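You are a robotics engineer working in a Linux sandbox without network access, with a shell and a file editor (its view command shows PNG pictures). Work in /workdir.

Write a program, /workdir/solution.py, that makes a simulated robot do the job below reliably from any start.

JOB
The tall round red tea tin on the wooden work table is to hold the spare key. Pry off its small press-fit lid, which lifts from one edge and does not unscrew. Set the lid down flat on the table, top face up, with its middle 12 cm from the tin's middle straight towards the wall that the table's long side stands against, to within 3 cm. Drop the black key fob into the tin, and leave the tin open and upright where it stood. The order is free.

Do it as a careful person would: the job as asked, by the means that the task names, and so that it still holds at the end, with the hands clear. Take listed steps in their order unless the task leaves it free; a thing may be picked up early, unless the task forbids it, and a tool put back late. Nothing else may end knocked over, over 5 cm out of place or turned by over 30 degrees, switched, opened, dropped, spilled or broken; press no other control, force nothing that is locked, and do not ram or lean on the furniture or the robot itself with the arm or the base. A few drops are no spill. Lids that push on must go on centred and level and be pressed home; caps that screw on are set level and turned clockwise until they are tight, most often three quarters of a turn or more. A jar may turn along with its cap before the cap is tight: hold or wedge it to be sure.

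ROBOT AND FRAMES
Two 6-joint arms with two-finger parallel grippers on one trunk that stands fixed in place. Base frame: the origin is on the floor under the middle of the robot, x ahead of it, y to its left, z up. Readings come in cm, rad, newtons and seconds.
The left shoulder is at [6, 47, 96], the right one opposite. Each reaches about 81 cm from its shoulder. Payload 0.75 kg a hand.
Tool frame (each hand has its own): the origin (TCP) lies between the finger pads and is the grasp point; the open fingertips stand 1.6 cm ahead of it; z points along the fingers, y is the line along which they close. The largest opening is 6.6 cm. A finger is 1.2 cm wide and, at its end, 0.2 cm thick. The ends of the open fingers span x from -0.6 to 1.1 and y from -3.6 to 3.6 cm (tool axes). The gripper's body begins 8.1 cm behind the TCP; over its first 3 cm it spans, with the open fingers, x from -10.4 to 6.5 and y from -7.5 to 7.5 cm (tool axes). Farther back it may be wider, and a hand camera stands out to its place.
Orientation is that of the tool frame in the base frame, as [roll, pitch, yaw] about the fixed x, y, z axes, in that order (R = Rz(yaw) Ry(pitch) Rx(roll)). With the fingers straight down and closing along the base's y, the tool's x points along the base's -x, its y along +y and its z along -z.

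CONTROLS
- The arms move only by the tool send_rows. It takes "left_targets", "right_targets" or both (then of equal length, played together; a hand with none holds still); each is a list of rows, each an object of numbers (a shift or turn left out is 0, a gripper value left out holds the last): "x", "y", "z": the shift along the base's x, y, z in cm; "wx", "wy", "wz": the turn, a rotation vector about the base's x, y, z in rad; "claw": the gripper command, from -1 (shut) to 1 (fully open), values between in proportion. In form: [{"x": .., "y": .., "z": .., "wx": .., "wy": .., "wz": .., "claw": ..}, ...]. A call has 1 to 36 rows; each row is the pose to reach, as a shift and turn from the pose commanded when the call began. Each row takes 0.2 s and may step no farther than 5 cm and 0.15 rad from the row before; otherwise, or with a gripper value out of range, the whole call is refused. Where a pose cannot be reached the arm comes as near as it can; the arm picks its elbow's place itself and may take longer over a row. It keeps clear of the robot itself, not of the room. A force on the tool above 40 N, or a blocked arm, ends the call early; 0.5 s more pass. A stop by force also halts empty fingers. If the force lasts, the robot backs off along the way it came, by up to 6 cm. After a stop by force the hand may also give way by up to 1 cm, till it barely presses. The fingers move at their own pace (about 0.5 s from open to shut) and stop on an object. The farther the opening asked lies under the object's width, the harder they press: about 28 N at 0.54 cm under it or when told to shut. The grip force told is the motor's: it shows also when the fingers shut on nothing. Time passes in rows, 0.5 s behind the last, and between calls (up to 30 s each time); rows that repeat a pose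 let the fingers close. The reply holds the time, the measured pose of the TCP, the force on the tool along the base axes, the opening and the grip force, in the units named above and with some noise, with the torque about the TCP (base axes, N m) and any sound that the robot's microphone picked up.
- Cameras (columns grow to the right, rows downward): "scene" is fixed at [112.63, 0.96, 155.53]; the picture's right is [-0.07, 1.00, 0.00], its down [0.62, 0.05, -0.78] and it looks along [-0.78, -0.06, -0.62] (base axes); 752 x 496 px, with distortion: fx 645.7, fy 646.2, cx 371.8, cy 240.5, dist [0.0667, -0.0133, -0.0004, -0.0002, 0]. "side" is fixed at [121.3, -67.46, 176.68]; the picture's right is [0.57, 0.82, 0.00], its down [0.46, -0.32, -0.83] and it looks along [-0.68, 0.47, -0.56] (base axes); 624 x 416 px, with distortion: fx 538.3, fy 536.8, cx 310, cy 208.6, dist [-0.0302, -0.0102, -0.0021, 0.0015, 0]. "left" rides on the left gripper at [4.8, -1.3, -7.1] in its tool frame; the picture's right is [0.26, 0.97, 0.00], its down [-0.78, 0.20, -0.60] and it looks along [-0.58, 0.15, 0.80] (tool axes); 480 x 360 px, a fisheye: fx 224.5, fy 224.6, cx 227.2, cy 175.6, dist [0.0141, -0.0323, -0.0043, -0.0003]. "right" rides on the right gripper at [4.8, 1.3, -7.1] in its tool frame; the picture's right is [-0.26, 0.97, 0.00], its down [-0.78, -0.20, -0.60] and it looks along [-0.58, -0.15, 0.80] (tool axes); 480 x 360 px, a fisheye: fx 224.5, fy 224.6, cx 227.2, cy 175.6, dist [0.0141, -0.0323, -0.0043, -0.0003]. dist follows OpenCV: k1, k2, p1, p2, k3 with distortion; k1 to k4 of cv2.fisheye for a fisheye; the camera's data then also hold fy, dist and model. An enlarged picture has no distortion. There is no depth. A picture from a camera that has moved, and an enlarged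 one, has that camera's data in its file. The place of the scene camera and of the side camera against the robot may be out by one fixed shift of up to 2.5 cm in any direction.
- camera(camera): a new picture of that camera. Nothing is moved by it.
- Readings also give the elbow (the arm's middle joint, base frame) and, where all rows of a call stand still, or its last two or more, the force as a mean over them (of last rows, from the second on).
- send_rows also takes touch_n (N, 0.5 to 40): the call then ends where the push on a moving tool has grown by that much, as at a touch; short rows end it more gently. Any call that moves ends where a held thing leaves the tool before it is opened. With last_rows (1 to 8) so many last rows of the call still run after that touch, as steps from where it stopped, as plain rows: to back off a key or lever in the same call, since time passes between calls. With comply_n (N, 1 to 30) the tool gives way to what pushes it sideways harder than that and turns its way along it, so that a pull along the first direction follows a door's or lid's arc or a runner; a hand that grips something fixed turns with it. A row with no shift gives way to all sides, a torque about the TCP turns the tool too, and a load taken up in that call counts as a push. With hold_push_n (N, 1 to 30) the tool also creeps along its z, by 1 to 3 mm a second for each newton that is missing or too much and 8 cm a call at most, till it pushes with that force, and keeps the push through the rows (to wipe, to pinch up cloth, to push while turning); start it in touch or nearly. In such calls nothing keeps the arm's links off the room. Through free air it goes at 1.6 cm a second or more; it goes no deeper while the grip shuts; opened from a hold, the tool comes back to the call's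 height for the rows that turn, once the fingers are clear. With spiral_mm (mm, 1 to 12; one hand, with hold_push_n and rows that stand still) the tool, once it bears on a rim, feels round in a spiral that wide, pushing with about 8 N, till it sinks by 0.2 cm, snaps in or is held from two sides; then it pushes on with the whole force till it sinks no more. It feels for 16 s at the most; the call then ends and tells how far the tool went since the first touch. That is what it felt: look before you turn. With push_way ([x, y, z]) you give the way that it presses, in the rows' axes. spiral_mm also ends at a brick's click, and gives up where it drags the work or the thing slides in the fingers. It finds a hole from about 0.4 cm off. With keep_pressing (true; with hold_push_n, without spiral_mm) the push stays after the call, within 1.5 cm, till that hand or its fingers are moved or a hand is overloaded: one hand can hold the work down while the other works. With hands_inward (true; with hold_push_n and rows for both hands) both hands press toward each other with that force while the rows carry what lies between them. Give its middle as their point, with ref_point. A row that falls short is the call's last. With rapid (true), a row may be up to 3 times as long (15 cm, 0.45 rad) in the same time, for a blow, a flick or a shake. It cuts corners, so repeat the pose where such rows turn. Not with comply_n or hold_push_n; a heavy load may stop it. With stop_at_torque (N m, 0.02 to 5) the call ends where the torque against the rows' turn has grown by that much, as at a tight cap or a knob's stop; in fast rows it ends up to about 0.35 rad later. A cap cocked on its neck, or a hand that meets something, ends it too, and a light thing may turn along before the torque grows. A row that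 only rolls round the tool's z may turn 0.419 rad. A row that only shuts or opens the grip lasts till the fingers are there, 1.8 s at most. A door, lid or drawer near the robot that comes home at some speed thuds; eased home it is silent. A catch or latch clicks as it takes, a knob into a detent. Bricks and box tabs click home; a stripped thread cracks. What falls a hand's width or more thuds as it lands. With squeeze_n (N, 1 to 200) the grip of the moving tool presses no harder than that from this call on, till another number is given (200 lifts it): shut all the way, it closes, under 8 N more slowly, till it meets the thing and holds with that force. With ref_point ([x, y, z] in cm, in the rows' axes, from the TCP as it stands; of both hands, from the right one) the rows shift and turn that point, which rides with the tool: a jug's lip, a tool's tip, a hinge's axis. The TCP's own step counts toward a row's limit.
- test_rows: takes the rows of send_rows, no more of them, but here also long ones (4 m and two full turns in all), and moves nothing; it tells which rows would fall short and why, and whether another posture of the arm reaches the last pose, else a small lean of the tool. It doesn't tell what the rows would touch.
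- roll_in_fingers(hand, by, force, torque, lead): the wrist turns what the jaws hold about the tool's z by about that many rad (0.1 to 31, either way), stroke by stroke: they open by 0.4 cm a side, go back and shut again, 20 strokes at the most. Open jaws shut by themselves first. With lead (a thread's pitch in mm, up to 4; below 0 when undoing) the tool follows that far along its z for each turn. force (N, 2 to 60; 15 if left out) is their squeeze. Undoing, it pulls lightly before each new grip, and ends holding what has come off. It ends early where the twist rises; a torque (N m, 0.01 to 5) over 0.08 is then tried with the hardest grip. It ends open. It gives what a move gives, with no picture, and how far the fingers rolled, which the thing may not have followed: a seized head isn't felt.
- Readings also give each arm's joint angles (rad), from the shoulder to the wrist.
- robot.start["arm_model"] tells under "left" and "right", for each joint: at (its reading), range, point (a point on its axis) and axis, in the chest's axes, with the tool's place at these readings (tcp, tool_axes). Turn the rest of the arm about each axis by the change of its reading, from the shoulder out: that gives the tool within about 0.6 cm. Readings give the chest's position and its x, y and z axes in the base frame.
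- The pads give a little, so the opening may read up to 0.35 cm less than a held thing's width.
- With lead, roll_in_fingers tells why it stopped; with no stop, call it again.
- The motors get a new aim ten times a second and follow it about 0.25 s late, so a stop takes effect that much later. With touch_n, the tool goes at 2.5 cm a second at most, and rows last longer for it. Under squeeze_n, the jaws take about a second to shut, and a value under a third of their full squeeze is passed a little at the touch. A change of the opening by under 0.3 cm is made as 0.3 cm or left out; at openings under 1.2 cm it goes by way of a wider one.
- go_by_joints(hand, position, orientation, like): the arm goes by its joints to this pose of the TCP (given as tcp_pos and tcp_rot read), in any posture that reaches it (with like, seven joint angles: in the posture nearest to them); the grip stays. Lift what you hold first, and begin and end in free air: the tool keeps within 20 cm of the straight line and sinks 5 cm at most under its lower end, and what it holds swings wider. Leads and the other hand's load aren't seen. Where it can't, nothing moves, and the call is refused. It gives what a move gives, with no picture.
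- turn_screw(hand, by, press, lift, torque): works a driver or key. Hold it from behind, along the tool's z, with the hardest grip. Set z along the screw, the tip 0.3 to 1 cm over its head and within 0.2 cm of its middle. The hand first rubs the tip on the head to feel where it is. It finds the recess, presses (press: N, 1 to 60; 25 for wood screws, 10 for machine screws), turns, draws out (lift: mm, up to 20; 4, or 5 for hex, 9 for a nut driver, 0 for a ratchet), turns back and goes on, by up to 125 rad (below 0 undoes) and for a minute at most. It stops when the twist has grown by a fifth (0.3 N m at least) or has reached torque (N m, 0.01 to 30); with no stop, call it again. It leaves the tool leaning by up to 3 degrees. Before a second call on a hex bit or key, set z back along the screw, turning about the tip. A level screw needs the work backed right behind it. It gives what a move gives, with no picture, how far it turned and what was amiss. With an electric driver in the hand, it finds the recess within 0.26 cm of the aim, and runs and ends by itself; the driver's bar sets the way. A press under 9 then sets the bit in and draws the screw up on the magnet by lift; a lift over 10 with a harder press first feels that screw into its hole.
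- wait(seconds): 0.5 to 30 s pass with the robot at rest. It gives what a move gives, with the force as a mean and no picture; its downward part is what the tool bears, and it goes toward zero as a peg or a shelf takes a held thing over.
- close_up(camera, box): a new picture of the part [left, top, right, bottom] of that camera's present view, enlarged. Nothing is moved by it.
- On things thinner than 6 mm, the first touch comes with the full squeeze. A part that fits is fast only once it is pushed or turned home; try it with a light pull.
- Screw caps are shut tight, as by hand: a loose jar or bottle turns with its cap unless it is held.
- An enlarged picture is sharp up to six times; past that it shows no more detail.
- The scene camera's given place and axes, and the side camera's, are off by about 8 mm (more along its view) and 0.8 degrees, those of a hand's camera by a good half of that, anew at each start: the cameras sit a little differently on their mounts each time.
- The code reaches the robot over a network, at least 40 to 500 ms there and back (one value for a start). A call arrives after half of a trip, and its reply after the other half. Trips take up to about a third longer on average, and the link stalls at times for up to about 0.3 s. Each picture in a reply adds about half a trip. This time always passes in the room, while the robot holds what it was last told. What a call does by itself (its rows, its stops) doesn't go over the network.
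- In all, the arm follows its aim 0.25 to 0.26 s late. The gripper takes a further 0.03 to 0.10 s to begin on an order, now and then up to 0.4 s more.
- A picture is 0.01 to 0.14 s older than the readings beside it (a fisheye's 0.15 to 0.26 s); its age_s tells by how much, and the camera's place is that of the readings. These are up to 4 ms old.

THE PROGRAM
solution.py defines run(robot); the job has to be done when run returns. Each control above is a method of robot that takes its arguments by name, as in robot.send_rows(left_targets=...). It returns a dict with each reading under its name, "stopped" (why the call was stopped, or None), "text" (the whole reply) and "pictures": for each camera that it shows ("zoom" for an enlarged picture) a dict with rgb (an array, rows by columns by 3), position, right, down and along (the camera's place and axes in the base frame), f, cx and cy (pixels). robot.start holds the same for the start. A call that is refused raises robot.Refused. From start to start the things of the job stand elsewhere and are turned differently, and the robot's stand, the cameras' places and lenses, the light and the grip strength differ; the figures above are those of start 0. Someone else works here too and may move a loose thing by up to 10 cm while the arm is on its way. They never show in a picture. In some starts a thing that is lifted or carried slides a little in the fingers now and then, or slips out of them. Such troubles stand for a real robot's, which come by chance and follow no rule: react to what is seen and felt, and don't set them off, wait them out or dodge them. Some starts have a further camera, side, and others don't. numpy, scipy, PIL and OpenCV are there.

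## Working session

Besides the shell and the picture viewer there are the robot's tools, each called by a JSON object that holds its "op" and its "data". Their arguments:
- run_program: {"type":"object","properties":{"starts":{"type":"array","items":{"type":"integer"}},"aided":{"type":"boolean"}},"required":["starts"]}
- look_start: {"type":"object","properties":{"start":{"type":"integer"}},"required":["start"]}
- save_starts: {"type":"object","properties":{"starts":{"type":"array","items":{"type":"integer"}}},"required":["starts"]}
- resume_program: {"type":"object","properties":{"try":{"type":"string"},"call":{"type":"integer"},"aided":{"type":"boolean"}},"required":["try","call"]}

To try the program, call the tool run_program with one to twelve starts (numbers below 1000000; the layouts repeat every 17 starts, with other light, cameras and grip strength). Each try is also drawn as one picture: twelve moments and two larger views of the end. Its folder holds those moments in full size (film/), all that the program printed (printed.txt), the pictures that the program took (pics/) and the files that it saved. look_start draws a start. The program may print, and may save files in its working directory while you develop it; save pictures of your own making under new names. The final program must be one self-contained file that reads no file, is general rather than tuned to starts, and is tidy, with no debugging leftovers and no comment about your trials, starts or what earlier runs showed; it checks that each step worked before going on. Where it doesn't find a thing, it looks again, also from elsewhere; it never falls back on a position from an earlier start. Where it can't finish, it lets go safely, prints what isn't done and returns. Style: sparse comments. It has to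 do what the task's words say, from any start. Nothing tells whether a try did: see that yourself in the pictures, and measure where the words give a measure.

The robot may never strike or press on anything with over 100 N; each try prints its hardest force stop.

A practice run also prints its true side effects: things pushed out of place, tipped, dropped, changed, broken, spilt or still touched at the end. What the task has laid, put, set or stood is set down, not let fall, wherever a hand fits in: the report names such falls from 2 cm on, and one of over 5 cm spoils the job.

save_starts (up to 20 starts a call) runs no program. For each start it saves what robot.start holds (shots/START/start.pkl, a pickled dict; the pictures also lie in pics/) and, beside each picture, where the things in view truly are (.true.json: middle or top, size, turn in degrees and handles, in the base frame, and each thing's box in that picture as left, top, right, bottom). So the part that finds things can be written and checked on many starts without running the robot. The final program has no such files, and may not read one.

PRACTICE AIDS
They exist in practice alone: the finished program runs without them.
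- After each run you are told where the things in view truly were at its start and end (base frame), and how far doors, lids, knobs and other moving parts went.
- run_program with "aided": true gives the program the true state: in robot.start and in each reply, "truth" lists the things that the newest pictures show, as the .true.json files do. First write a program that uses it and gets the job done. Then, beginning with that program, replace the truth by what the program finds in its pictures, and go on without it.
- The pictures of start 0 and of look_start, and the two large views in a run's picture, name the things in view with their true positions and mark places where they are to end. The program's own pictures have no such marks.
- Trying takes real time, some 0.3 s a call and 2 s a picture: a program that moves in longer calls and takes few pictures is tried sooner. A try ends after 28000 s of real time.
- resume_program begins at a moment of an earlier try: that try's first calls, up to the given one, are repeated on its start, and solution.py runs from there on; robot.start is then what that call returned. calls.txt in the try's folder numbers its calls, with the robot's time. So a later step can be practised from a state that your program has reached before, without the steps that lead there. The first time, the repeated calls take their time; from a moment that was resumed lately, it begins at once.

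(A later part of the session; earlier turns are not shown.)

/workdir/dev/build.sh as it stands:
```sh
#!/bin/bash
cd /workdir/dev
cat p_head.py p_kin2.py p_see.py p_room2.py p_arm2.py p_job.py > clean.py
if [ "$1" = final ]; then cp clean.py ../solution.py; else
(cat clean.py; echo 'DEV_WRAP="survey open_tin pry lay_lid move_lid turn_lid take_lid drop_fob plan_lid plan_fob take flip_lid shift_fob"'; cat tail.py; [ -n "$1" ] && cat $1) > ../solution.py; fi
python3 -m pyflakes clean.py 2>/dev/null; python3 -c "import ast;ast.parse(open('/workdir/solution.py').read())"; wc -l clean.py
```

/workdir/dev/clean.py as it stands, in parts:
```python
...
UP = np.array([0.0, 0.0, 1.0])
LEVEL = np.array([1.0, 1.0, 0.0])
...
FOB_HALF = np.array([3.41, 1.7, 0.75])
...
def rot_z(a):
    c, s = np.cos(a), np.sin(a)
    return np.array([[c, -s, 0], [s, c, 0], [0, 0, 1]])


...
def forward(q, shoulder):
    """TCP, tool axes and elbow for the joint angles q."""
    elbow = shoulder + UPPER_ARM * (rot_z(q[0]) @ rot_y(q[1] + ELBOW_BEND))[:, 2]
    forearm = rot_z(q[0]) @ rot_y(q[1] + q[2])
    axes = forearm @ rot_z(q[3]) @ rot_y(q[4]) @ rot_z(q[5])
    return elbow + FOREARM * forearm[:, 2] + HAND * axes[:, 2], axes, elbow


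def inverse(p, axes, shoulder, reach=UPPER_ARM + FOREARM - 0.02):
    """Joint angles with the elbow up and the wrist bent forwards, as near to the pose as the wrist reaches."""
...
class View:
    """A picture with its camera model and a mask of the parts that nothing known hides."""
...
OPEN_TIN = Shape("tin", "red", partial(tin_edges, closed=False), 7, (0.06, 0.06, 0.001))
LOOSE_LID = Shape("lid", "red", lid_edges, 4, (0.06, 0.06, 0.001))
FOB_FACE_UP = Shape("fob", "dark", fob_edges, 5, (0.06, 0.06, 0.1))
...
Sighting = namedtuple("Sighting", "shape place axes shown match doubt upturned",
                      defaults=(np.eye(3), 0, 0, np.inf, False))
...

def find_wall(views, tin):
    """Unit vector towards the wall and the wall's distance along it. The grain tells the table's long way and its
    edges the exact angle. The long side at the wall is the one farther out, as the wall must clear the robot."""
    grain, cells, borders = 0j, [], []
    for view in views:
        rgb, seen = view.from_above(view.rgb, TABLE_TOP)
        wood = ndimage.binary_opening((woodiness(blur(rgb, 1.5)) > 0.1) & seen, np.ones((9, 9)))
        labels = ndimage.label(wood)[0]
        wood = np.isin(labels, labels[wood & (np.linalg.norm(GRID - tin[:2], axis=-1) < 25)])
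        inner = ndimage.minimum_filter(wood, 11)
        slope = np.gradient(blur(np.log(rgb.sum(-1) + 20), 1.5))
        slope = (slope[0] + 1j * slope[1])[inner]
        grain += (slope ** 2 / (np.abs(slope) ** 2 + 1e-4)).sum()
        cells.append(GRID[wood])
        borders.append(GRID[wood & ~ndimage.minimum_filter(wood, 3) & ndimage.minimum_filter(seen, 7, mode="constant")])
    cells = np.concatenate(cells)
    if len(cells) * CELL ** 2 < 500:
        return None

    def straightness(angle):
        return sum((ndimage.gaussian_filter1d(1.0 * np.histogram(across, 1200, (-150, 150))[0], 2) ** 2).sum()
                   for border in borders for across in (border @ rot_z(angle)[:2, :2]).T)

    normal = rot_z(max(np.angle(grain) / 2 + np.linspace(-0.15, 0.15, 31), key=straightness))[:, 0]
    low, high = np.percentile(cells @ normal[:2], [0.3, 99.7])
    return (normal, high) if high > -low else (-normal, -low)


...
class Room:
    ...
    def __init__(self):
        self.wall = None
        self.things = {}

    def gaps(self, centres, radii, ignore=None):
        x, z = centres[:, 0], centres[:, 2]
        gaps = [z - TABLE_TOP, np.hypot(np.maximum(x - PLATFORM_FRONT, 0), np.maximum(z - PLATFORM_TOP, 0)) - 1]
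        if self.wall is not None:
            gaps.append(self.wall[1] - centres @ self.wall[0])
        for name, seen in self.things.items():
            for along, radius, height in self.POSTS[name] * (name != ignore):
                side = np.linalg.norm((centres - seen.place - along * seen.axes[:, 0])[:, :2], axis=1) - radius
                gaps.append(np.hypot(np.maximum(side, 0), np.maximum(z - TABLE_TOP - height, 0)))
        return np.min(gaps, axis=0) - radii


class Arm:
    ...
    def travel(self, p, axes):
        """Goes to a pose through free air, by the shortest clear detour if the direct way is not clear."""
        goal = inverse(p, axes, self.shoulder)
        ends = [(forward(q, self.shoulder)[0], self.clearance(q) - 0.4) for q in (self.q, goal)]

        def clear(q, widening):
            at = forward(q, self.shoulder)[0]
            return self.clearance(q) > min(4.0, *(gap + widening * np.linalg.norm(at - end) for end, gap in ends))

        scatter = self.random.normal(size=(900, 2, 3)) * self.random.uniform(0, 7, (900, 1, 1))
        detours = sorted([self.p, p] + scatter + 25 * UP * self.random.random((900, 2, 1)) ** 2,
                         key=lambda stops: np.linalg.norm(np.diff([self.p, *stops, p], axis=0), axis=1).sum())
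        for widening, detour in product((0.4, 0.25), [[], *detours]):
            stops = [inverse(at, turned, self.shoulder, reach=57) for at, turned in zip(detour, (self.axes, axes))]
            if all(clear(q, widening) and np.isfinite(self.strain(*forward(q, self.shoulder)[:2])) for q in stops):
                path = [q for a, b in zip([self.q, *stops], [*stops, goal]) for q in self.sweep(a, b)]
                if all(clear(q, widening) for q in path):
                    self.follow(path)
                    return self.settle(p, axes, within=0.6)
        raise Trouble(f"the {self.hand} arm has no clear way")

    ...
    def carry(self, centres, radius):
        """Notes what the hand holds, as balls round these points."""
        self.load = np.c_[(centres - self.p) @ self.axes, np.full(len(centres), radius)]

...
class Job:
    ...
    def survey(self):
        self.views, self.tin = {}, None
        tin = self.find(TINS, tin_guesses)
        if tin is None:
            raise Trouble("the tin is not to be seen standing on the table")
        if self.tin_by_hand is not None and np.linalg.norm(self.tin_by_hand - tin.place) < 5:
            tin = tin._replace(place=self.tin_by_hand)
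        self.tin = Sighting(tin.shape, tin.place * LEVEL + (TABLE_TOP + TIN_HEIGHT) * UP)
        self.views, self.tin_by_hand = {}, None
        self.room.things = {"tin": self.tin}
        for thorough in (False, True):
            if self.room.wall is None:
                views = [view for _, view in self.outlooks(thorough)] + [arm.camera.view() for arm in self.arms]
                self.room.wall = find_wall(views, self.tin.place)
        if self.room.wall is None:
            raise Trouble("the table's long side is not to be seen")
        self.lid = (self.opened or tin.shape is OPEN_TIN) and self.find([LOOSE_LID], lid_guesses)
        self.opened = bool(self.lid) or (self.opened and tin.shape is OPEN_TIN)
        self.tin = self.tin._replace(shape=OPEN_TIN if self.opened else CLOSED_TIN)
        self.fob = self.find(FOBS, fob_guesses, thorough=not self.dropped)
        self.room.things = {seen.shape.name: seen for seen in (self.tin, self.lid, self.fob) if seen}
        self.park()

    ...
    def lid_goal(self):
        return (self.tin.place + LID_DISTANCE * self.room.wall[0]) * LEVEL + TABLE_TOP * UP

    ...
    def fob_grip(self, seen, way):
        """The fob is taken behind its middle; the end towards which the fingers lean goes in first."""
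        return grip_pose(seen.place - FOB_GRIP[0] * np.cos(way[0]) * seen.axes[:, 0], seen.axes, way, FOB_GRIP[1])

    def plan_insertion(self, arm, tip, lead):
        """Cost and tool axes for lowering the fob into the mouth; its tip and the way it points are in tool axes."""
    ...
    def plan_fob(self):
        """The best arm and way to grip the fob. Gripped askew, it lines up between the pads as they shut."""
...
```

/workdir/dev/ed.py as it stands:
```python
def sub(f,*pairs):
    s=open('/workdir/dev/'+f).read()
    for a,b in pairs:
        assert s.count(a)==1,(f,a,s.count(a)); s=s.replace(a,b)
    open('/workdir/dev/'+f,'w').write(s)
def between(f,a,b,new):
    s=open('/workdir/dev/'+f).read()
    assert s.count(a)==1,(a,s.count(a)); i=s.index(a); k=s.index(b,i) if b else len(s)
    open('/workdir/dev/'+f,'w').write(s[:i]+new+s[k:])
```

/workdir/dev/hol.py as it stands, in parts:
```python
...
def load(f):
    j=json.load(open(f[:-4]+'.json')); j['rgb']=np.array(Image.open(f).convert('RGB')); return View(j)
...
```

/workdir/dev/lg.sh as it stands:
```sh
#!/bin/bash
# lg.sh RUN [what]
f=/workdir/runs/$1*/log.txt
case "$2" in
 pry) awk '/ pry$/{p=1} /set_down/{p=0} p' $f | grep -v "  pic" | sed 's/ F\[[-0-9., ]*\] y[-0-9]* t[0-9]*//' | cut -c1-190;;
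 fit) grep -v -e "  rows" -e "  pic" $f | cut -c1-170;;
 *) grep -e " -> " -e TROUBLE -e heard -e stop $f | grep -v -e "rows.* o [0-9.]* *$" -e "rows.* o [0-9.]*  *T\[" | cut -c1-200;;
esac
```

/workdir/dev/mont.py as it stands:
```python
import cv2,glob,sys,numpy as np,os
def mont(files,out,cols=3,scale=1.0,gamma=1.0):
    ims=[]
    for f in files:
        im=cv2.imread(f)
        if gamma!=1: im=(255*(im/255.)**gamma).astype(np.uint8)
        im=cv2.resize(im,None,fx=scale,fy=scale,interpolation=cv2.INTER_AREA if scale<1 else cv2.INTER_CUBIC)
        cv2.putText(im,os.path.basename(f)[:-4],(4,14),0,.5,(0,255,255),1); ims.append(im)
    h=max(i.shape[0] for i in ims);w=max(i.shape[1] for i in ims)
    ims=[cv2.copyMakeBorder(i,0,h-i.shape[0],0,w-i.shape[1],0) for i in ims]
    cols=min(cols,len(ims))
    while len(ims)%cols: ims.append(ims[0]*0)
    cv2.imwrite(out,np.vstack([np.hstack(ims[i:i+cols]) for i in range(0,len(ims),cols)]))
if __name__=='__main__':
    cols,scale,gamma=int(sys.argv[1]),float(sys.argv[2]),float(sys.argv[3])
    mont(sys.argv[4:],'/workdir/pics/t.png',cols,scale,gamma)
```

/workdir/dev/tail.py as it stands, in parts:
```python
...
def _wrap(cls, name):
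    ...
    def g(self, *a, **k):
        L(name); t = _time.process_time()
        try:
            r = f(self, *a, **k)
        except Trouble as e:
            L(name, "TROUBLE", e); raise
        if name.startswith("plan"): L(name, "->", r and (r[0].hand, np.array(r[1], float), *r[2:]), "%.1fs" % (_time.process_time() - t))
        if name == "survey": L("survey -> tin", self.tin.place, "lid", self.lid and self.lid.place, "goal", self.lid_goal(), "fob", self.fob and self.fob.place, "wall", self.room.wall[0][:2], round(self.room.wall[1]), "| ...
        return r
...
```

View /workdir/runs/029_start2002/film.png

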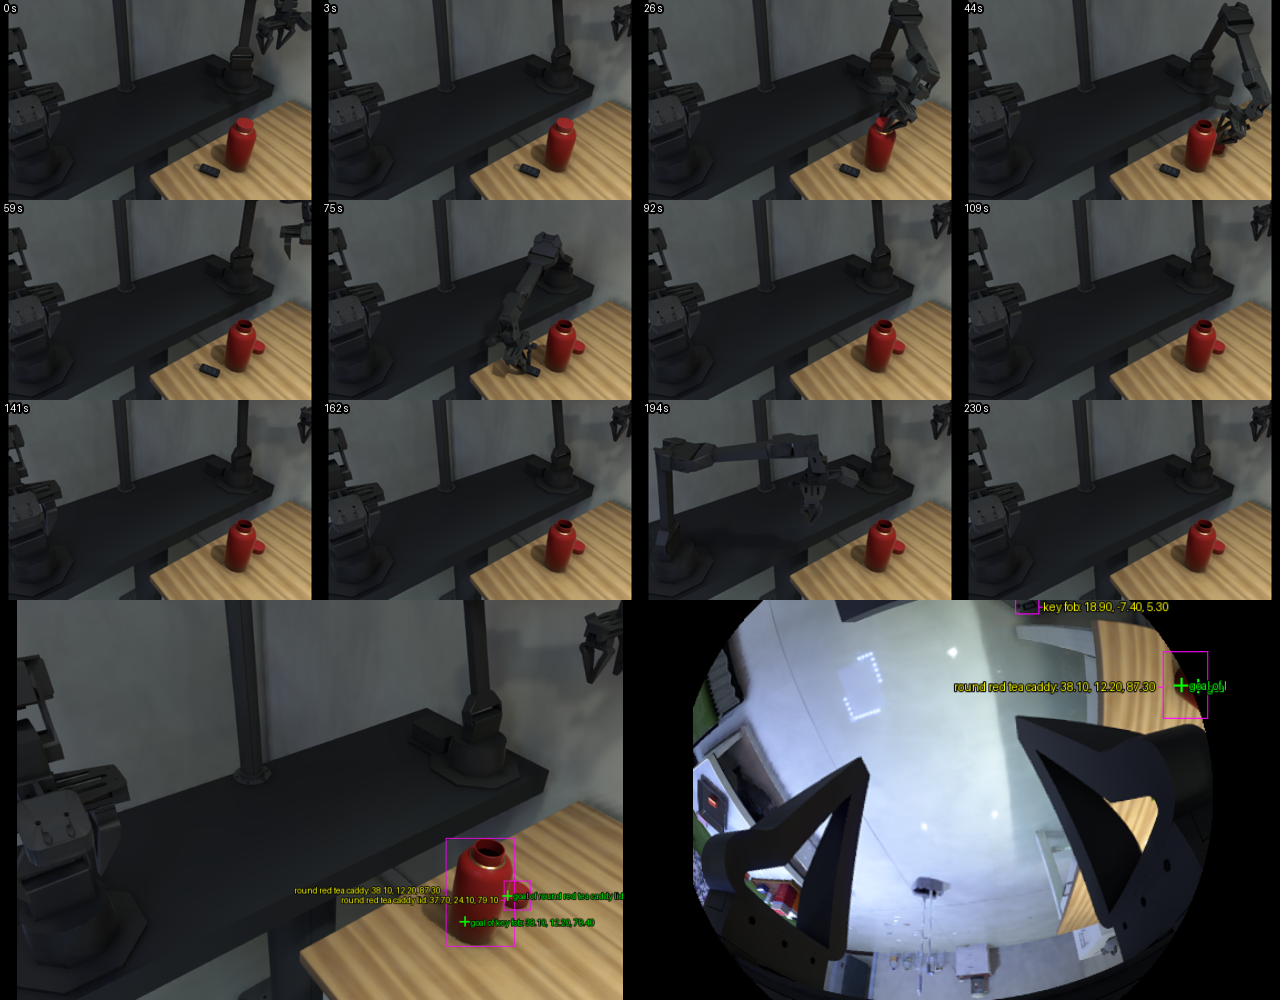

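```bash
cd /workdir; sed -n '68,78p' runs/029_start2002/calls.txt | tr '\n' ';'; cat > solution.py <<'E'
def run(robot):
    print(robot.start["left_tcp_pos"], robot.start["left_tcp_rot"], robot.start["text"][:300])
E
P=runs/029_start1017/pics; python3 dev/mont.py 3 0.7 0.6 $P/095_zoom.png $P/101_zoom.png $P/154_zoom.png
```

```text
68 72.5 s send_rows;69 73.3 s send_rows;70 74.0 s send_rows;71 75.4 s send_rows;72 76.7 s send_rows;73 76.8 s close_up;74 80.9 s send_rows;75 82.5 s send_rows;76 85.6 s send_rows;77 88.6 s send_rows;78 91.3 s send_rows;
```

View /workdir/pics/t.png

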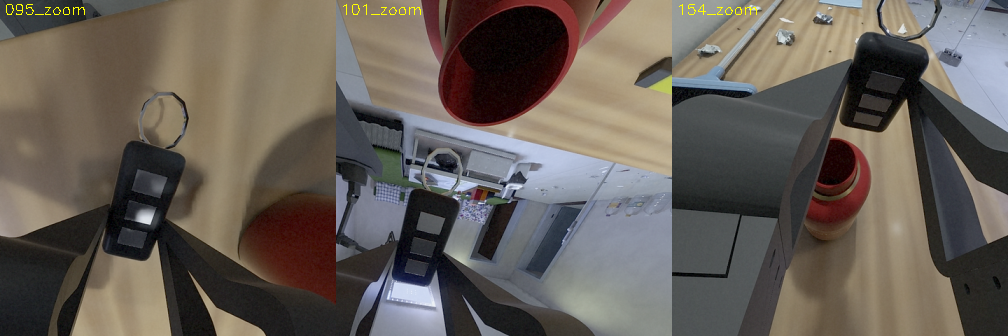

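{"op": "resume_program", "data": {"try": "029_start2002", "call": 74}}

```text
start 2002: the program ran to its end; ended at 81 s after 0 calls; force stops 0; side effects: key fob was dropped, not set down; picture: runs/030_start2002/film.png
truly, at the start (base frame, cm): round red tea caddy middle [38.0, 12.3, 87.3], turned -180.0 degrees; round red tea caddy lid middle [38.0, 12.3, 95.9], turned -180.0 degrees; work table top [100.0, 35.5, 78.0], turned -180.0 degrees; key fob middle [34.6, 1.1, 78.7], turned -152.0 degrees; round caddy top [38.0, 12.3, 78.4], turned -180.0 degrees
truly, at the end (base frame, cm): round red tea caddy middle [38.1, 12.2, 87.3], turned -180.0 degrees; round red tea caddy lid middle [37.7, 24.1, 79.1], turned 169.0 degrees; work table top [100.0, 35.5, 78.0], turned -180.0 degrees; key fob middle [18.9, -7.4, 5.3], turned -74.0 degrees; round caddy top [38.1, 12.2, 78.4], turned -180.0 degrees
truly, parts that move: bristles turns from -50 (shut) to 50 (open) degrees: -0.9 at the start, -0.9 to -0.9 on the way, -0.9 at the end; bristles turns from -50 (shut) to 50 (open) degrees: -0.9 at the start, -0.9 to -0.9 on the way, -0.9 at the end; bristles turns from -50 (shut) to 50 (open) degrees: 0 at the start, 0 to 0 on the way, 0 at the end; bristles turns from -50 (shut) to 50 (open) degrees: 0 at the start, 0 to 0 on the way, 0 at the end; bristles turns from -50 (shut) to 50 (open) degrees: -0.9 at the start, -0.9 to -0.9 on the way, -0.9 at the end; bristles turns from -50 (shut) to 50 (open) degrees: 0 at the start, 0 to 0 on the way, 0 at the end; left work table drawer slides from 0 (shut) to 330 (open) mm: 0 at the start, 0 to 0 on the way, 0 at the end
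[25.88, -4.14, 90.73] [3.035, -0.386, 0.7] time: 80.9
left_tcp_pos: [25.88, -4.14, 90.73]
left_tcp_rot: [3.035, -0.386, 0.7]
left_wrist_force: [-2.5, 8.1, -2.1]
left_wrist_torque: [-0.28, -0.21, -0.14]
left_opening: 0.0
left_grip_force: 26.0
left_joint angles: [1.339, 0.82, 0.0, 0.85, -0.393, 1.553, -1.101]
left_elbow: [12.01, 21.68, 112.09]
```

```bash
cd /workdir/dev; cp final_v2.py ../solution.py; sed -n 1,40p cover.py; cat t_wall.py | head -30; python3 - <<'E'
import json,glob
for f in sorted(glob.glob('/workdir/shots/*/pics/000_scene.true.json'))[:17]:
    d=json.load(open(f)); d=d if isinstance(d,list) else d.get('things',d)
    print(f.split('/')[3],[(t.get('centre') or t.get('top'),t.get('size'),t.get('yaw')) for t in d if t['name']=='work table'],end='; ')
E
```

```text
import sys,json,glob,pickle,numpy as np
sys.path.insert(0,'/workdir/dev')
from clean import *
from multiprocessing import Pool
class R: Refused=KeyError
def setup(s):
    r=R(); r.start=pickle.load(open(f'/workdir/shots/{s}/start.pkl','rb'))
    th={}
    for f in glob.glob(f'/workdir/shots/{s}/pics/*.true.json'):
        for t in json.load(open(f))['things']: th[t['name']]=t
    j=Job(r)
    for a in j.arms:
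        a.p,a.axes=a.home; a.q=inverse(a.p,a.axes,a.shoulder)
    tb=th['work table']; n=rot_z(np.radians(tb['yaw']))@[0,-1,0]
    j.room.wall=(n,np.dot(n,tb['top'])+26)
    return j,np.array(th['round red tea caddy']['centre']),np.array(th['key fob']['centre']),np.radians(th['key fob']['yaw'])
def one(s):
    j,T,F,yaw=setup(s); rng=np.random.default_rng(s); out=[]
    for k in range(24):
        t,f,y=T.copy(),F.copy(),yaw
        a=rng.uniform(0,6.283); d=rng.uniform(3,10)*np.array([np.cos(a),np.sin(a),0])
        if k%2: t+=d
        else: f+=d; y+=rng.normal()*0.5
        ax=rot_z(y); pts=f+np.outer([-3,0,3],ax[:,0])
        if np.linalg.norm((pts-t)[:,:2],axis=1).min()<6.6 or min(t[0]-3,f[0])<24: continue
        j.tin=Sighting(CLOSED_TIN,t*LEVEL+96.6*UP); j.fob=Sighting(FOB_FACE_UP,f,ax)
        j.room.things={'tin':j.tin,'fob':j.fob}
        try: j.plan_lid(j.tin.place+LID_SEAT*UP,'tin',j.lid_goal()); l=1
        except Trouble: l=0
        j.room.things['lid']=Sighting(LOOSE_LID,j.lid_goal())
        p=j.plan_fob() is not None
        out.append((s,k%2,l,p,t[:2].round(),f[:2].round(),round(np.degrees(y)),round(np.linalg.norm((f-t)[:2]),1)))
    return out
if __name__=='__main__':
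    res=sum(Pool().map(one,range(17)),[])
    for m in (0,1):
        r=[x for x in res if x[1]==m]; print('moved',['fob','tin'][m],len(r),'lid ok',sum(x[2] for x in r),'fob ok',sum(x[3] for x in r))
    for x in res:
        if not(x[2] and x[3]): print(x)
from mv import *
import pickle,json,sys,time,glob
for st in range(17):
    d=pickle.load(open(f'../shots/{st}/start.pkl','rb'))
    T={x['name']:x for x in json.load(open(f'../shots/{st}/pics/000_scene.true.json'))['things']}
    tin=np.r_[T['round red tea caddy']['centre'][:2],96.6]
    V={c:View(p) for c,p in d['pictures'].items()}; o=[]
    for cs in (['scene'],['side'],['scene','side'],['scene','left','right'],list(V)):
        w=find_wall([V[c] for c in cs],tin); o+=['%5.1f/%3.0f'%(np.degrees(np.arctan2(w[0][1],w[0][0])),w[1])]
    print(st,*o)
0 [([105.0, 40.5, 78.0], [144.0, 52.0], -180.0)]; 1 [([100.0, 35.5, 78.0], [144.0, 52.0], 180.0)]; 10 [([117.0, -24.4, 78.0], [144.0, 52.0], 135.0)]; 11 [([105.0, 35.5, 78.0], [144.0, 52.0], -180.0)]; 12 [([105.0, 40.5, 78.0], [144.0, 52.0], -180.0)]; 13 [([100.0, 35.5, 78.0], [144.0, 52.0], -180.0)]; 14 [([100.0, 40.5, 78.0], [144.0, 52.0], -180.0)]; 15 [([100.0, 35.5, 78.0], [144.0, 52.0], -180.0)]; 16 [([110.0, -31.5, 78.0], [144.0, 52.0], 135.0)]; 2 [([100.0, 35.5, 78.0], [144.0, 52.0], -180.0)]; 3 [([100.0, 35.5, 78.0], [144.0, 52.0], -180.0)]; 4 [([100.0, 40.5, 78.0], [144.0, 52.0], -180.0)]; 5 [([105.0, 35.5, 78.0], [144.0, 52.0], -180.0)]; 6 [([100.0, 35.5, 78.0], [144.0, 52.0], -180.0)]; 7 [([100.0, 35.5, 78.0], [144.0, 52.0], -180.0)]; 8 [([100.0, 35.5, 78.0], [144.0, 52.0], -180.0)]; 9 [([100.0, 40.5, 78.0], [144.0, 52.0], -180.0)]; 
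```

```bash
cd /workdir/dev; cp p_arm2.py p_arm2_v3.py; cp p_see.py p_see_v1.py; cp p_job.py p_job_v6.py; cp p_room2.py p_room2_v1.py; python3 - <<'E'
from ed import *
sub('p_see.py',
('''def find_wall(views, tin):
    """Unit vector towards the wall and the wall's distance along it. The grain tells the table's long way and its
    edges the exact angle. The long side at the wall is the one farther out, as the wall must clear the robot."""
''','''class Table:
    """The table top as a rectangle round the given points, with its first axis pointing towards the wall."""

    def __init__(self, angle, points):
        self.axes = rot_z(angle)[:, :2]
        self.low, self.high = np.percentile(points @ self.axes[:2], [0.3, 99.7], axis=0)

    def inset(self, point):
        """How far inside the table's edges a point lies, seen from above."""
        return np.r_[point @ self.axes - self.low, self.high - point @ self.axes].min()


def find_table(views, tin):
    """The grain tells the table's long way and its edges the exact angle.
    The long side at the wall is the one farther out, as the wall must clear the robot."""
'''),
('''    normal = rot_z(max(np.angle(grain) / 2 + np.linspace(-0.15, 0.15, 31), key=straightness))[:, 0]
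    low, high = np.percentile(cells @ normal[:2], [0.3, 99.7])
    return (normal, high) if high > -low else (-normal, -low)
''','''    angle = max(np.angle(grain) / 2 + np.linspace(-0.15, 0.15, 31), key=straightness)
    return max(Table(angle, cells), Table(angle + np.pi, cells), key=lambda table: table.high[0])
'''))
sub('p_room2.py',("        self.wall = None\n","        self.table = None\n"),
('''        if self.wall is not None:
            gaps.append(self.wall[1] - centres @ self.wall[0])
''','''        if self.table:
            gaps.append(self.table.high[0] - centres @ self.table.axes[:, 0])
'''))
sub('p_job.py',('''            if self.room.wall is None:
                views''','''            if not self.room.table:
                views'''),("self.room.wall = find_wall(","self.room.table = find_table("),
("        if self.room.wall is None:\n            raise","        if not self.room.table:\n            raise"),
("LID_DISTANCE * self.room.wall[0])","LID_DISTANCE * self.room.table.axes[:, 0])"))
sub('tail.py',('self.room.wall[0][:2], round(self.room.wall[1])','self.room.table.axes[:2, 0], self.room.table.low.round(), self.room.table.high.round()'))
E
./build.sh final; cp final_v2.py ../solution.py; cat > t_tab.py <<'E'
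from clean import *
import pickle,json
np.set_printoptions(precision=0,suppress=True)
out={}
for st in range(17):
    d=pickle.load(open(f'../shots/{st}/start.pkl','rb'))
    T={x['name']:x for x in json.load(open(f'../shots/{st}/pics/000_scene.true.json'))['things']}
    tin=np.r_[T['round red tea caddy']['centre'][:2],96.6]; fob=np.array(T['key fob']['centre'])
    V={c:View(p) for c,p in d['pictures'].items()}; o=[]
    for cs in (['scene','left','right'],list(V)):
        t=find_table([V[c] for c in cs],tin); o+=[t.low,t.high,'in %.0f %.0f |'%(t.inset(tin),t.inset(fob))]
    out[st]=t; print(st,T['work table']['top'][:2],*o)
pickle.dump(out,open('tables.pkl','wb'))
E
python3 t_tab.py
```

```text
1121 clean.py
0 [105.0, 40.5] [ -14. -122.] [ 63. -30.] in 27 11 | [ -11. -119.] [ 69. -27.] in 29 12 |
1 [100.0, 35.5] [ -49. -119.] [ 73. -23.] in 33 12 | [ -52. -119.] [ 68. -24.] in 32 11 |
2 [100.0, 35.5] [ -18. -119.] [ 60. -22.] in 20 13 | [ -18. -120.] [ 61. -22.] in 20 13 |
3 [100.0, 35.5] [ -17. -119.] [ 66. -23.] in 12 15 | [ -17. -120.] [ 65. -24.] in 12 14 |
4 [100.0, 40.5] [ -14. -119.] [ 65. -25.] in 34 12 | [ -13. -119.] [ 69. -25.] in 34 12 |
5 [105.0, 35.5] [ -16. -119.] [ 67. -25.] in 27 17 | [ -21. -120.] [ 64. -28.] in 25 20 |
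6 [100.0, 35.5] [ -23. -120.] [ 58. -22.] in 11 6 | [ -21. -120.] [ 59. -23.] in 9 5 |
7 [100.0, 35.5] [ -20. -121.] [ 61. -25.] in 11 4 | [ -19. -119.] [ 62. -25.] in 9 4 |
8 [100.0, 35.5] [ -16. -119.] [ 67. -24.] in 14 20 | [ -16. -119.] [ 66. -25.] in 14 20 |
9 [100.0, 40.5] [ -12. -120.] [ 69. -23.] in 18 5 | [ -12. -120.] [ 69. -23.] in 19 6 |
10 [117.0, -24.4] [   9. -136.] [ 90. -24.] in 14 9 | [   9. -134.] [ 93. -25.] in 13 8 |
11 [105.0, 35.5] [ -28. -119.] [ 62. -28.] in 15 21 | [ -27. -119.] [ 61. -29.] in 15 21 |
12 [105.0, 40.5] [ -15. -119.] [ 71. -29.] in 32 13 | [ -15. -119.] [ 70. -29.] in 32 12 |
13 [100.0, 35.5] [ -18. -120.] [ 59. -24.] in 14 11 | [ -18. -119.] [ 63. -24.] in 14 11 |
14 [100.0, 40.5] [ -19. -121.] [ 65. -25.] in 18 10 | [ -14. -119.] [ 69. -23.] in 19 11 |
15 [100.0, 35.5] [ -17. -119.] [ 66. -25.] in 28 5 | [ -16. -119.] [ 66. -25.] in 28 4 |
16 [110.0, -31.5] [  -4. -138.] [ 77. -25.] in 8 10 | [   3. -136.] [ 83. -24.] in 6 10 |
```

```bash
cd /workdir/dev; python3 - <<'E'
from ed import *
sub('p_see.py',('''    def inset(self, point):
        """How far inside the table's edges a point lies, seen from above."""
        return np.r_[point @ self.axes - self.low, self.high - point @ self.axes].min()
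''','''    def insets(self, point):
        """How far inside each of the edges a point lies, seen from above."""
        return np.r_[point @ self.axes - self.low, self.high - point @ self.axes]
'''),("[0.3, 99.7], axis=0)","[1, 99.7], axis=0)"))
sub('p_arm2.py',
('''        """Goes to a pose through free air, by the shortest clear detour if the direct way is not clear."""
        goal = inverse(p, axes, self.shoulder)
''','''        """Goes to a pose through free air, by the shortest clear detour if the direct way is not clear.
        A load is kept over the table, no nearer to its edges than the ends of the way are."""
        goal, table = inverse(p, axes, self.shoulder), self.rest and self.room.table
        margins = table and np.minimum(table.insets(self.p), table.insets(p)).clip(max=15)
'''),
('''        def clear(q, widening):
            at = forward(q, self.shoulder)[0]
''','''        def clear(q, widening, leeway):
            at = forward(q, self.shoulder)[0]
            if table and (margins - table.insets(at)).max() > leeway:
                return False
'''),
('''        for widening, detour in product((0.4, 0.25), [[], *detours]):
''','''        for limits, detour in product([(0.4, 1), (0.25, 1), (0.25, 3.5), (0.25, np.inf)], [[], *detours]):
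'''),
("if all(clear(q, widening) and np.isfinite","if all(clear(q, *limits) and np.isfinite"),
("if all(clear(q, widening) for q in path)","if all(clear(q, *limits) for q in path)"))
E
./build.sh final; cp final_v2.py ../solution.py; sed -i 's/(t.inset(tin),t.inset(fob))/(t.insets(tin).min(),t.insets(fob).min())/' t_tab.py; python3 t_tab.py | cut -c1-90 | awk 'NR%4==2'
cat > t_carry.py <<'E'
import sys,json,glob,pickle,time,numpy as np
import clean; from clean import *
from multiprocessing import Pool
import __main__; __main__.Table=Table
tables=pickle.load(open('tables.pkl','rb'))
class R: Refused=KeyError
def one(s):
    r=R(); r.start=pickle.load(open(f'/workdir/shots/{s}/start.pkl','rb')); th={}
    for f in glob.glob(f'/workdir/shots/{s}/pics/*.true.json'):
        for t in json.load(open(f))['things']: th[t['name']]=t
    out={0:[],1:[]}; tm=0; lens={0:[],1:[]}
    for k in range(8):
        rng=np.random.default_rng(k); j=Job(r); j.room.table=tables[s]
        for a in j.arms: a.p,a.axes=a.home; a.q=inverse(a.p,a.axes,a.shoulder)
        T=np.array(th['round red tea caddy']['centre'])+rng.normal(size=3)*.7*LEVEL; F=np.array(th['key fob']['centre'])+rng.normal(size=3)*LEVEL
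        j.tin=Sighting(OPEN_TIN,T*LEVEL+96.6*UP); j.fob=Sighting(FOB_FACE_UP,F,rot_z(np.radians(th['key fob']['yaw'])))
        j.room.things={'tin':j.tin,'fob':j.fob,'lid':Sighting(LOOSE_LID,j.lid_goal())}
        arm,way=j.plan_fob(); p,axes=j.fob_grip(j.fob,way); del j.room.things['fob']
        lead=j.fob.axes@rot_z(way[0])[:,0]; tip=(F+FOB_HALF[0]*lead-p)@axes*[1,0,1]
        _,ax2=j.plan_insertion(arm,tip,lead@axes); goal=j.tin.place+5*UP-ax2@tip
        for mode in (0,1):
            arm.p,arm.axes,arm.opening=p+4*UP,axes,3.3; arm.q=inverse(arm.p,axes,arm.shoulder); arm.random=np.random.default_rng(k)
            arm.carry(F+4*UP+np.outer([-4.5,-2,0,2,4.5],lead),1.8); arm.rest=(p,axes) if mode else None
            got=[]; arm.follow=got.extend; arm.settle=lambda *a,**k:None; t=time.process_time()
            try: arm.travel(goal,ax2)
            except Trouble: out[mode].append(99); continue
            tm=max(tm,time.process_time()-t); tb=tables[s]; m=np.minimum(tb.insets(arm.p),tb.insets(goal)).clip(max=15)
            out[mode].append(max((m-tb.insets(forward(q,arm.shoulder)[0])).max() for q in got)); lens[mode].append(len(got))
    return s,np.round(out[0]).astype(int),np.round(out[1]).astype(int),max(lens[0]),max(lens[1]),round(tm,1)
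if __name__=='__main__':
    for x in Pool().map(one,range(17)): print(*x)
E
python3 t_carry.py
```

```text
1125 clean.py
1 [100.0, 35.5] [ -42. -118.] [ 73. -23.] in 33 12 | [ -43. -118.] [ 68. -24.] in 32 11 |
5 [105.0, 35.5] [ -15. -118.] [ 67. -25.] in 26 17 | [ -19. -119.] [ 64. -28.] in 25 18 |
9 [100.0, 40.5] [ -11. -119.] [ 69. -23.] in 18 5 | [ -11. -119.] [ 69. -23.] in 19 6 |
13 [100.0, 35.5] [ -17. -118.] [ 59. -24.] in 14 11 | [ -17. -118.] [ 63. -24.] in 14 11 |
0 [ 0  1  1  0  0  3 -1  0] [ 0 -1  1  0  0  1 -1  0] 45 45 1.2
1 [-1  2  0  1  1  0 -1  1] [-1  0  0  1  1  0 -1 -1] 46 46 1.1
2 [3 1 1 0 1 6 5 0] [1 0 1 0 0 1 1 0] 51 51 1.1
3 [ 4  6  5 11  5  0  1  7] [ 0  0  1 11  0  0  1  1] 58 58 2.9
4 [ 0  1  1  0 -1  0  0  0] [ 0  1 -1  0 -1  0  0  0] 59 59 0.6
5 [5 7 4 4 6 1 1 4] [2 1 4 3 1 1 1 3] 45 44 3.6
6 [0 2 0 1 1 6 0 1] [0 0 0 1 1 0 0 1] 37 41 0.9
7 [-1 -1  0  4  1  4  2 -1] [-1 -1  0  0  1 -1  0 -1] 54 54 1.0
8 [2 2 9 3 8 2 1 4] [0 2 4 1 0 1 0 0] 49 51 2.9
9 [0 0 1 0 1 0 1 0] [0 0 0 0 1 0 1 0] 61 61 0.8
10 [4 0 3 8 2 4 8 4] [0 0 0 0 0 0 1 0] 56 56 1.1
11 [4 2 9 1 0 3 2 1] [0 1 0 1 0 0 1 1] 53 53 0.7
12 [-1  1  0 -1  0  0  1  1] [-1  1  0 -1  0  0  0  1] 52 50 1.2
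13 [ 4  3  4  7  1 10  3  3] [ 0  0  3  2  0 11 -1  1] 55 52 3.9
14 [1 1 3 1 1 4 0 0] [ 1 -1  1  0  1  1  0  0] 41 42 1.5
15 [-1 -1 -1 -1  1 -1  0 -2] [-1 -1 -1 -1  1 -1  0 -2] 41 41 0.9
16 [5 6 9 2 4 6 6 7] [0 1 0 0 0 0 1 0] 44 54 3.1
```

```bash
cd /workdir/dev; python3 - <<'E'
from ed import *
sub('p_arm2.py',("[(0.4, 1), (0.25, 1), (0.25, 3.5), (0.25, np.inf)]","[(0.4, 1), (0.25, 1), (0.25, 3), (0.25, 6), (0.25, np.inf)]"))
E
./build.sh; awk 'length>120' clean.py | wc -l; python3 t_carry.py | sed -n '4p;14p'
```

```text
1125 clean.py
0
3 [ 4  6  5 11  5  0  1  7] [0 0 1 6 0 0 1 1] 58 58 2.9
13 [ 4  3  4  7  1 10  3  3] [ 0  0  4  2  0  4 -1  1] 55 52 4.5
```

{"op": "run_program", "data": {"starts": [1017,2002,2009], "aided": true}}

```text
start 1017: the program ran to its end; ended at 185 s after 157 calls; force stops 0; side effects: none; picture: runs/031_start1017/film.png
truly, at the start (base frame, cm): round red tea caddy middle [42.2, 25.6, 87.3], turned -180.0 degrees; round red tea caddy lid middle [42.2, 25.6, 95.9], turned -180.0 degrees; work table top [100.0, 40.5, 78.0], turned -180.0 degrees; key fob middle [34.3, 12.0, 78.7], turned 155.0 degrees; round caddy top [42.2, 25.6, 78.4], turned -180.0 degrees
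truly, at the end (base frame, cm): round red tea caddy middle [42.1, 25.5, 87.3], turned 178.0 degrees; round red tea caddy lid middle [41.5, 37.2, 79.1], turned 175.0 degrees; work table top [100.0, 40.5, 78.0], turned -180.0 degrees; key fob middle [42.8, 25.3, 81.5], turned -87.0 degrees; round caddy top [42.1, 25.5, 78.4], turned 178.0 degrees
truly, parts that move: bristles turns from -50 (shut) to 50 (open) degrees: -0.9 at the start, -0.9 to -0.9 on the way, -0.9 at the end; bristles turns from -50 (shut) to 50 (open) degrees: -0.9 at the start, -0.9 to -0.9 on the way, -0.9 at the end; bristles turns from -50 (shut) to 50 (open) degrees: 0 at the start, 0 to 0 on the way, 0 at the end; bristles turns from -50 (shut) to 50 (open) degrees: 0 at the start, 0 to 0 on the way, 0 at the end; bristles turns from -50 (shut) to 50 (open) degrees: -0.9 at the start, -0.9 to -0.9 on the way, -0.9 at the end; bristles turns from -50 (shut) to 50 (open) degrees: 0 at the start, 0 to 0 on the way, 0 at the end; bristles turns from -50 (shut) to 50 (open) degrees: -0.9 at the start, -0.9 to -0.9 on the way, -0.9 at the end; bristles turns from -50 (shut) to 50 (open) degrees: 0 at the start, 0 to 0 on the way, 0 at the end
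Trying again: the tin is not where it was
Done.

start 2002: the program ran to its end; ended at 121 s after 113 calls; force stops 0; side effects: none; picture: runs/031_start2002/film.png
truly, at the start (base frame, cm): round red tea caddy middle [38.0, 12.3, 87.3], turned -180.0 degrees; round red tea caddy lid middle [38.0, 12.3, 95.9], turned -180.0 degrees; work table top [100.0, 35.5, 78.0], turned -180.0 degrees; key fob middle [34.6, 1.1, 78.7], turned -152.0 degrees; round caddy top [38.0, 12.3, 78.4], turned -180.0 degrees
truly, at the end (base frame, cm): round red tea caddy middle [38.0, 12.2, 87.3], turned -179.0 degrees; round red tea caddy lid middle [37.9, 24.3, 79.1], turned 166.0 degrees; work table top [100.0, 35.5, 78.0], turned -180.0 degrees; key fob middle [38.5, 11.2, 83.1], turned -32.0 degrees; round caddy top [38.0, 12.2, 78.4], turned -179.0 degrees
truly, parts that move: bristles turns from -50 (shut) to 50 (open) degrees: -0.9 at the start, -0.9 to -0.9 on the way, -0.9 at the end; bristles turns from -50 (shut) to 50 (open) degrees: -0.9 at the start, -0.9 to -0.9 on the way, -0.9 at the end; bristles turns from -50 (shut) to 50 (open) degrees: 0 at the start, 0 to 0 on the way, 0 at the end; bristles turns from -50 (shut) to 50 (open) degrees: 0 at the start, 0 to 0 on the way, 0 at the end; bristles turns from -50 (shut) to 50 (open) degrees: -0.9 at the start, -0.9 to -0.9 on the way, -0.9 at the end; bristles turns from -50 (shut) to 50 (open) degrees: 0 at the start, 0 to 0 on the way, 0 at the end; left work table drawer slides from 0 (shut) to 330 (open) mm: 0 at the start, 0 to 0 on the way, 0 at the end; bristles turns from -50 (shut) to 50 (open) degrees: -0.9 at the start, -0.9 to -0.9 on the way, -0.9 at the end
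Done.

start 2009: the program ran to its end; ended at 141 s after 116 calls; force stops 0; side effects: none; picture: runs/031_start2009/film.png
truly, at the start (base frame, cm): round red tea caddy middle [35.7, 21.2, 87.3], turned -180.0 degrees; round red tea caddy lid middle [35.7, 21.2, 95.9], turned -180.0 degrees; work table top [100.0, 35.5, 78.0], turned -180.0 degrees; key fob middle [37.8, 7.8, 78.7], turned 70.0 degrees; round caddy top [35.7, 21.2, 78.4], turned -180.0 degrees; bristles middle [60.6, 42.4, 81.0], turned to -0.9 degrees (shut -50.0, open 50.0); bristles middle [60.6, 48.1, 81.0], turned to -0.9 degrees (shut -50.0, open 50.0)
truly, at the end (base frame, cm): round red tea caddy middle [35.7, 21.3, 87.3], turned -180.0 degrees; round red tea caddy lid middle [35.9, 34.9, 79.1], turned -168.0 degrees; work table top [100.0, 35.5, 78.0], turned -180.0 degrees; key fob middle [35.7, 21.0, 81.2], turned -99.0 degrees; round caddy top [35.7, 21.3, 78.4], turned -180.0 degrees
truly, parts that move: bristles turns from -50 (shut) to 50 (open) degrees: -0.9 at the start, -0.9 to -0.9 on the way, -0.9 at the end; bristles turns from -50 (shut) to 50 (open) degrees: -0.9 at the start, -0.9 to -0.9 on the way, -0.9 at the end; bristles turns from -50 (shut) to 50 (open) degrees: 0 at the start, 0 to 0 on the way, 0 at the end; bristles turns from -50 (shut) to 50 (open) degrees: 0 at the start, 0 to 0 on the way, 0 at the end; bristles turns from -50 (shut) to 50 (open) degrees: -0.9 at the start, -0.9 to -0.9 on the way, -0.9 at the end; bristles turns from -50 (shut) to 50 (open) degrees: 0 at the start, 0 to 0 on the way, 0 at the end; bristles turns from -50 (shut) to 50 (open) degrees: -0.9 at the start, -0.9 to -0.9 on the way, -0.9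 at the end; bristles turns from -50 (shut) to 50 (open) degrees: 0 at the start, 0 to 0 on the way, 0 at the end
Done.
```

```bash
cd /workdir; for s in 1017 2002 2009; do dev/lg.sh 031_start$s | grep -e survey -e TROUBLE | tail -2 | cut -c1-150; done; grep -A12 "plan_fob ->" runs/031_start1017/log.txt | head -1;  awk '/plan_fob ->/{p=1} p' runs/031_start1017/log.txt | grep "fit tin" | head -8 | cut -c1-150
```

```text
 106  121.7 survey -> tin [42.36 25.48 96.6 ] lid [41.73 37.49 78.82] goal [42.27 37.48 78.  ] fob [35.17 11.56 78.51] wall [-0.01  1.  ] [ -15. -117.
 157  180.3 survey -> tin [42.35 25.49 96.6 ] lid [41.73 37.49 78.83] goal [42.27 37.49 78.  ] fob None wall [-0.01  1.  ] [ -15. -117.] [ 69. -25.] |
  56   50.2 survey -> tin [37.75 12.03 96.6 ] lid [37.79 24.02 78.99] goal [37.72 24.03 78.  ] fob [35.29  1.35 78.61] wall [-0.  1.] [ -17. -118.] [ 
 113  118.3 survey -> tin [37.78 11.87 96.6 ] lid [37.8  24.   78.99] goal [37.76 23.87 78.  ] fob None wall [-0.  1.] [ -17. -118.] [ 62. -24.] | T[3
  57   61.3 survey -> tin [35.32 22.12 96.6 ] lid [35.31 35.81 78.68] goal [35.33 34.12 78.  ] fob [36.84  7.41 78.33] wall [0. 1.] [ -15. -114.] [ 65
 116  134.3 survey -> tin [35.33 22.12 96.6 ] lid [35.31 35.81 78.67] goal [35.34 34.12 78.  ] fob None wall [0. 1.] [ -15. -114.] [ 65. -22.] | T[35.
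  60   56.8 plan_fob -> ('left', array([0. , 0.3, 1. ])) 0.1s
  82   90.9   fit tin [42.58 25.24 97.64] moved [ 0.22 -0.23  1.04] up [ 0.04 -0.03  1.  ] s 0.54 m 0.45 d 0.04
  82   90.9   fit tin [42.54 25.24 97.62] moved [ 0.17 -0.23  1.02] up [ 0.02 -0.02  1.  ] s 0.53 m 0.44 d 0.04
 102  121.7   fit tin [42.33 25.51 96.58] moved [-0.97 -0.1  -0.02] up [-0.  0.  1.] s 1.00 m 0.73 d 0.15
 102  121.7   fit tin [42.36 25.48 96.59] moved [-0.94 -0.13 -0.01] up [0. 0. 1.] s 1.00 m 0.95 d 0.14
 103  121.7   fit tin [42.36 25.47 96.59] moved [ 0.01 -0.01 -0.01] up [ 0. -0.  1.] s 1.00 m 0.95 d 0.14
 128  155.2   fit tin [42.94 26.08 97.71] moved [0.58 0.6  1.11] up [0.06 0.07 1.  ] s 0.40 m 0.94 d 0.03
 130  157.0   fit tin [42.89 26.01 97.98] moved [-0.05 -0.07  0.27] up [0.06 0.07 1.  ] s 0.45 m 0.92 d 0.03
 132  159.1   fit tin [42.92 26.17 97.9 ] moved [ 0.03  0.16 -0.08] up [0.06 0.08 1.  ] s 0.68 m 0.85 d 0.02
```

```bash
cd /workdir; python3 dev/mont.py 2 1.1 1 runs/031_start1017/fit082_tin_44.jpg runs/031_start1017/fit082_tin_43.jpg 2>/dev/null || (ls runs/031_start1017/fit082*; python3 dev/mont.py 2 1.1 1 runs/031_start1017/fit082_tin*); for d in runs/02[3-8]_* runs/031_*; do [ -f $d/log.txt ] && awk -v d=${d#runs/} '/plan_fob ->/{w=$0; sub(/.*array/,"",w); sub(/\)\).*/,"",w); p=1; n=0} /survey$/{p=0} p&&/fit tin/&&n++==0{sub(/.*\] s/,"s"); print d, w, $0}' $d/log.txt; done | grep "1\. *\]" 
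```

```text
runs/031_start1017/fit082_fob_98.jpg
runs/031_start1017/fit082_tin_43.jpg
runs/031_start1017/fit082_tin_45.jpg
023_start46 ([3.14, 0.5 , 1.  ] s 0.57 m 0.99 d 0.03
023_start63 ([3.14, 0.5 , 1.  ] s 0.65 m 0.97 d 0.03
023_start64 ([0. , 0.4, 1. ] s 0.27 m 0.98 d 0.08
023_start65 ([0. , 0.2, 1. ] s 0.11 m 1.00 d 0.75
025_start72 ([3.14, 0.4 , 1.  ] s 0.33 m 0.96 d 0.08
025_start73 ([0. , 0.3, 1. ] s 0.34 m 0.91 d 0.06
025_start74 ([0. , 0.4, 1. ] s 0.57 m 0.96 d 0.03
025_start80 ([3.14, 0.5 , 1.  ] s 0.86 m 0.99 d 0.04
025_start81 ([0. , 0.3, 1. ] s 0.43 m 0.94 d 0.05
025_start82 ([0. , 0.2, 1. ] s 0.22 m 0.96 d 0.07
026_start83 ([0.35, 0.4 , 1.  ] s 0.83 m 0.08 d 0.26
026_start86 ([3.14, 0.4 , 1.  ] s 0.91 m 0.23 d 0.16
026_start87 ([3.14, 0.4 , 1.  ] s 0.57 m 0.96 d 0.03
026_start88 ([0. , 0.1, 1. ] s 0.79 m 0.23 d 0.07
026_start88 ([0. , 0.2, 1. ] s 0.24 m 0.94 d 0.07
031_start1017 ([0. , 0.3, 1. ] s 0.54 m 0.45 d 0.04
031_start1017 ([0. , 0.2, 1. ] s 0.40 m 0.94 d 0.03
031_start2002 ([0. , 0.3, 1. ] s 0.35 m 0.97 d 0.07
```

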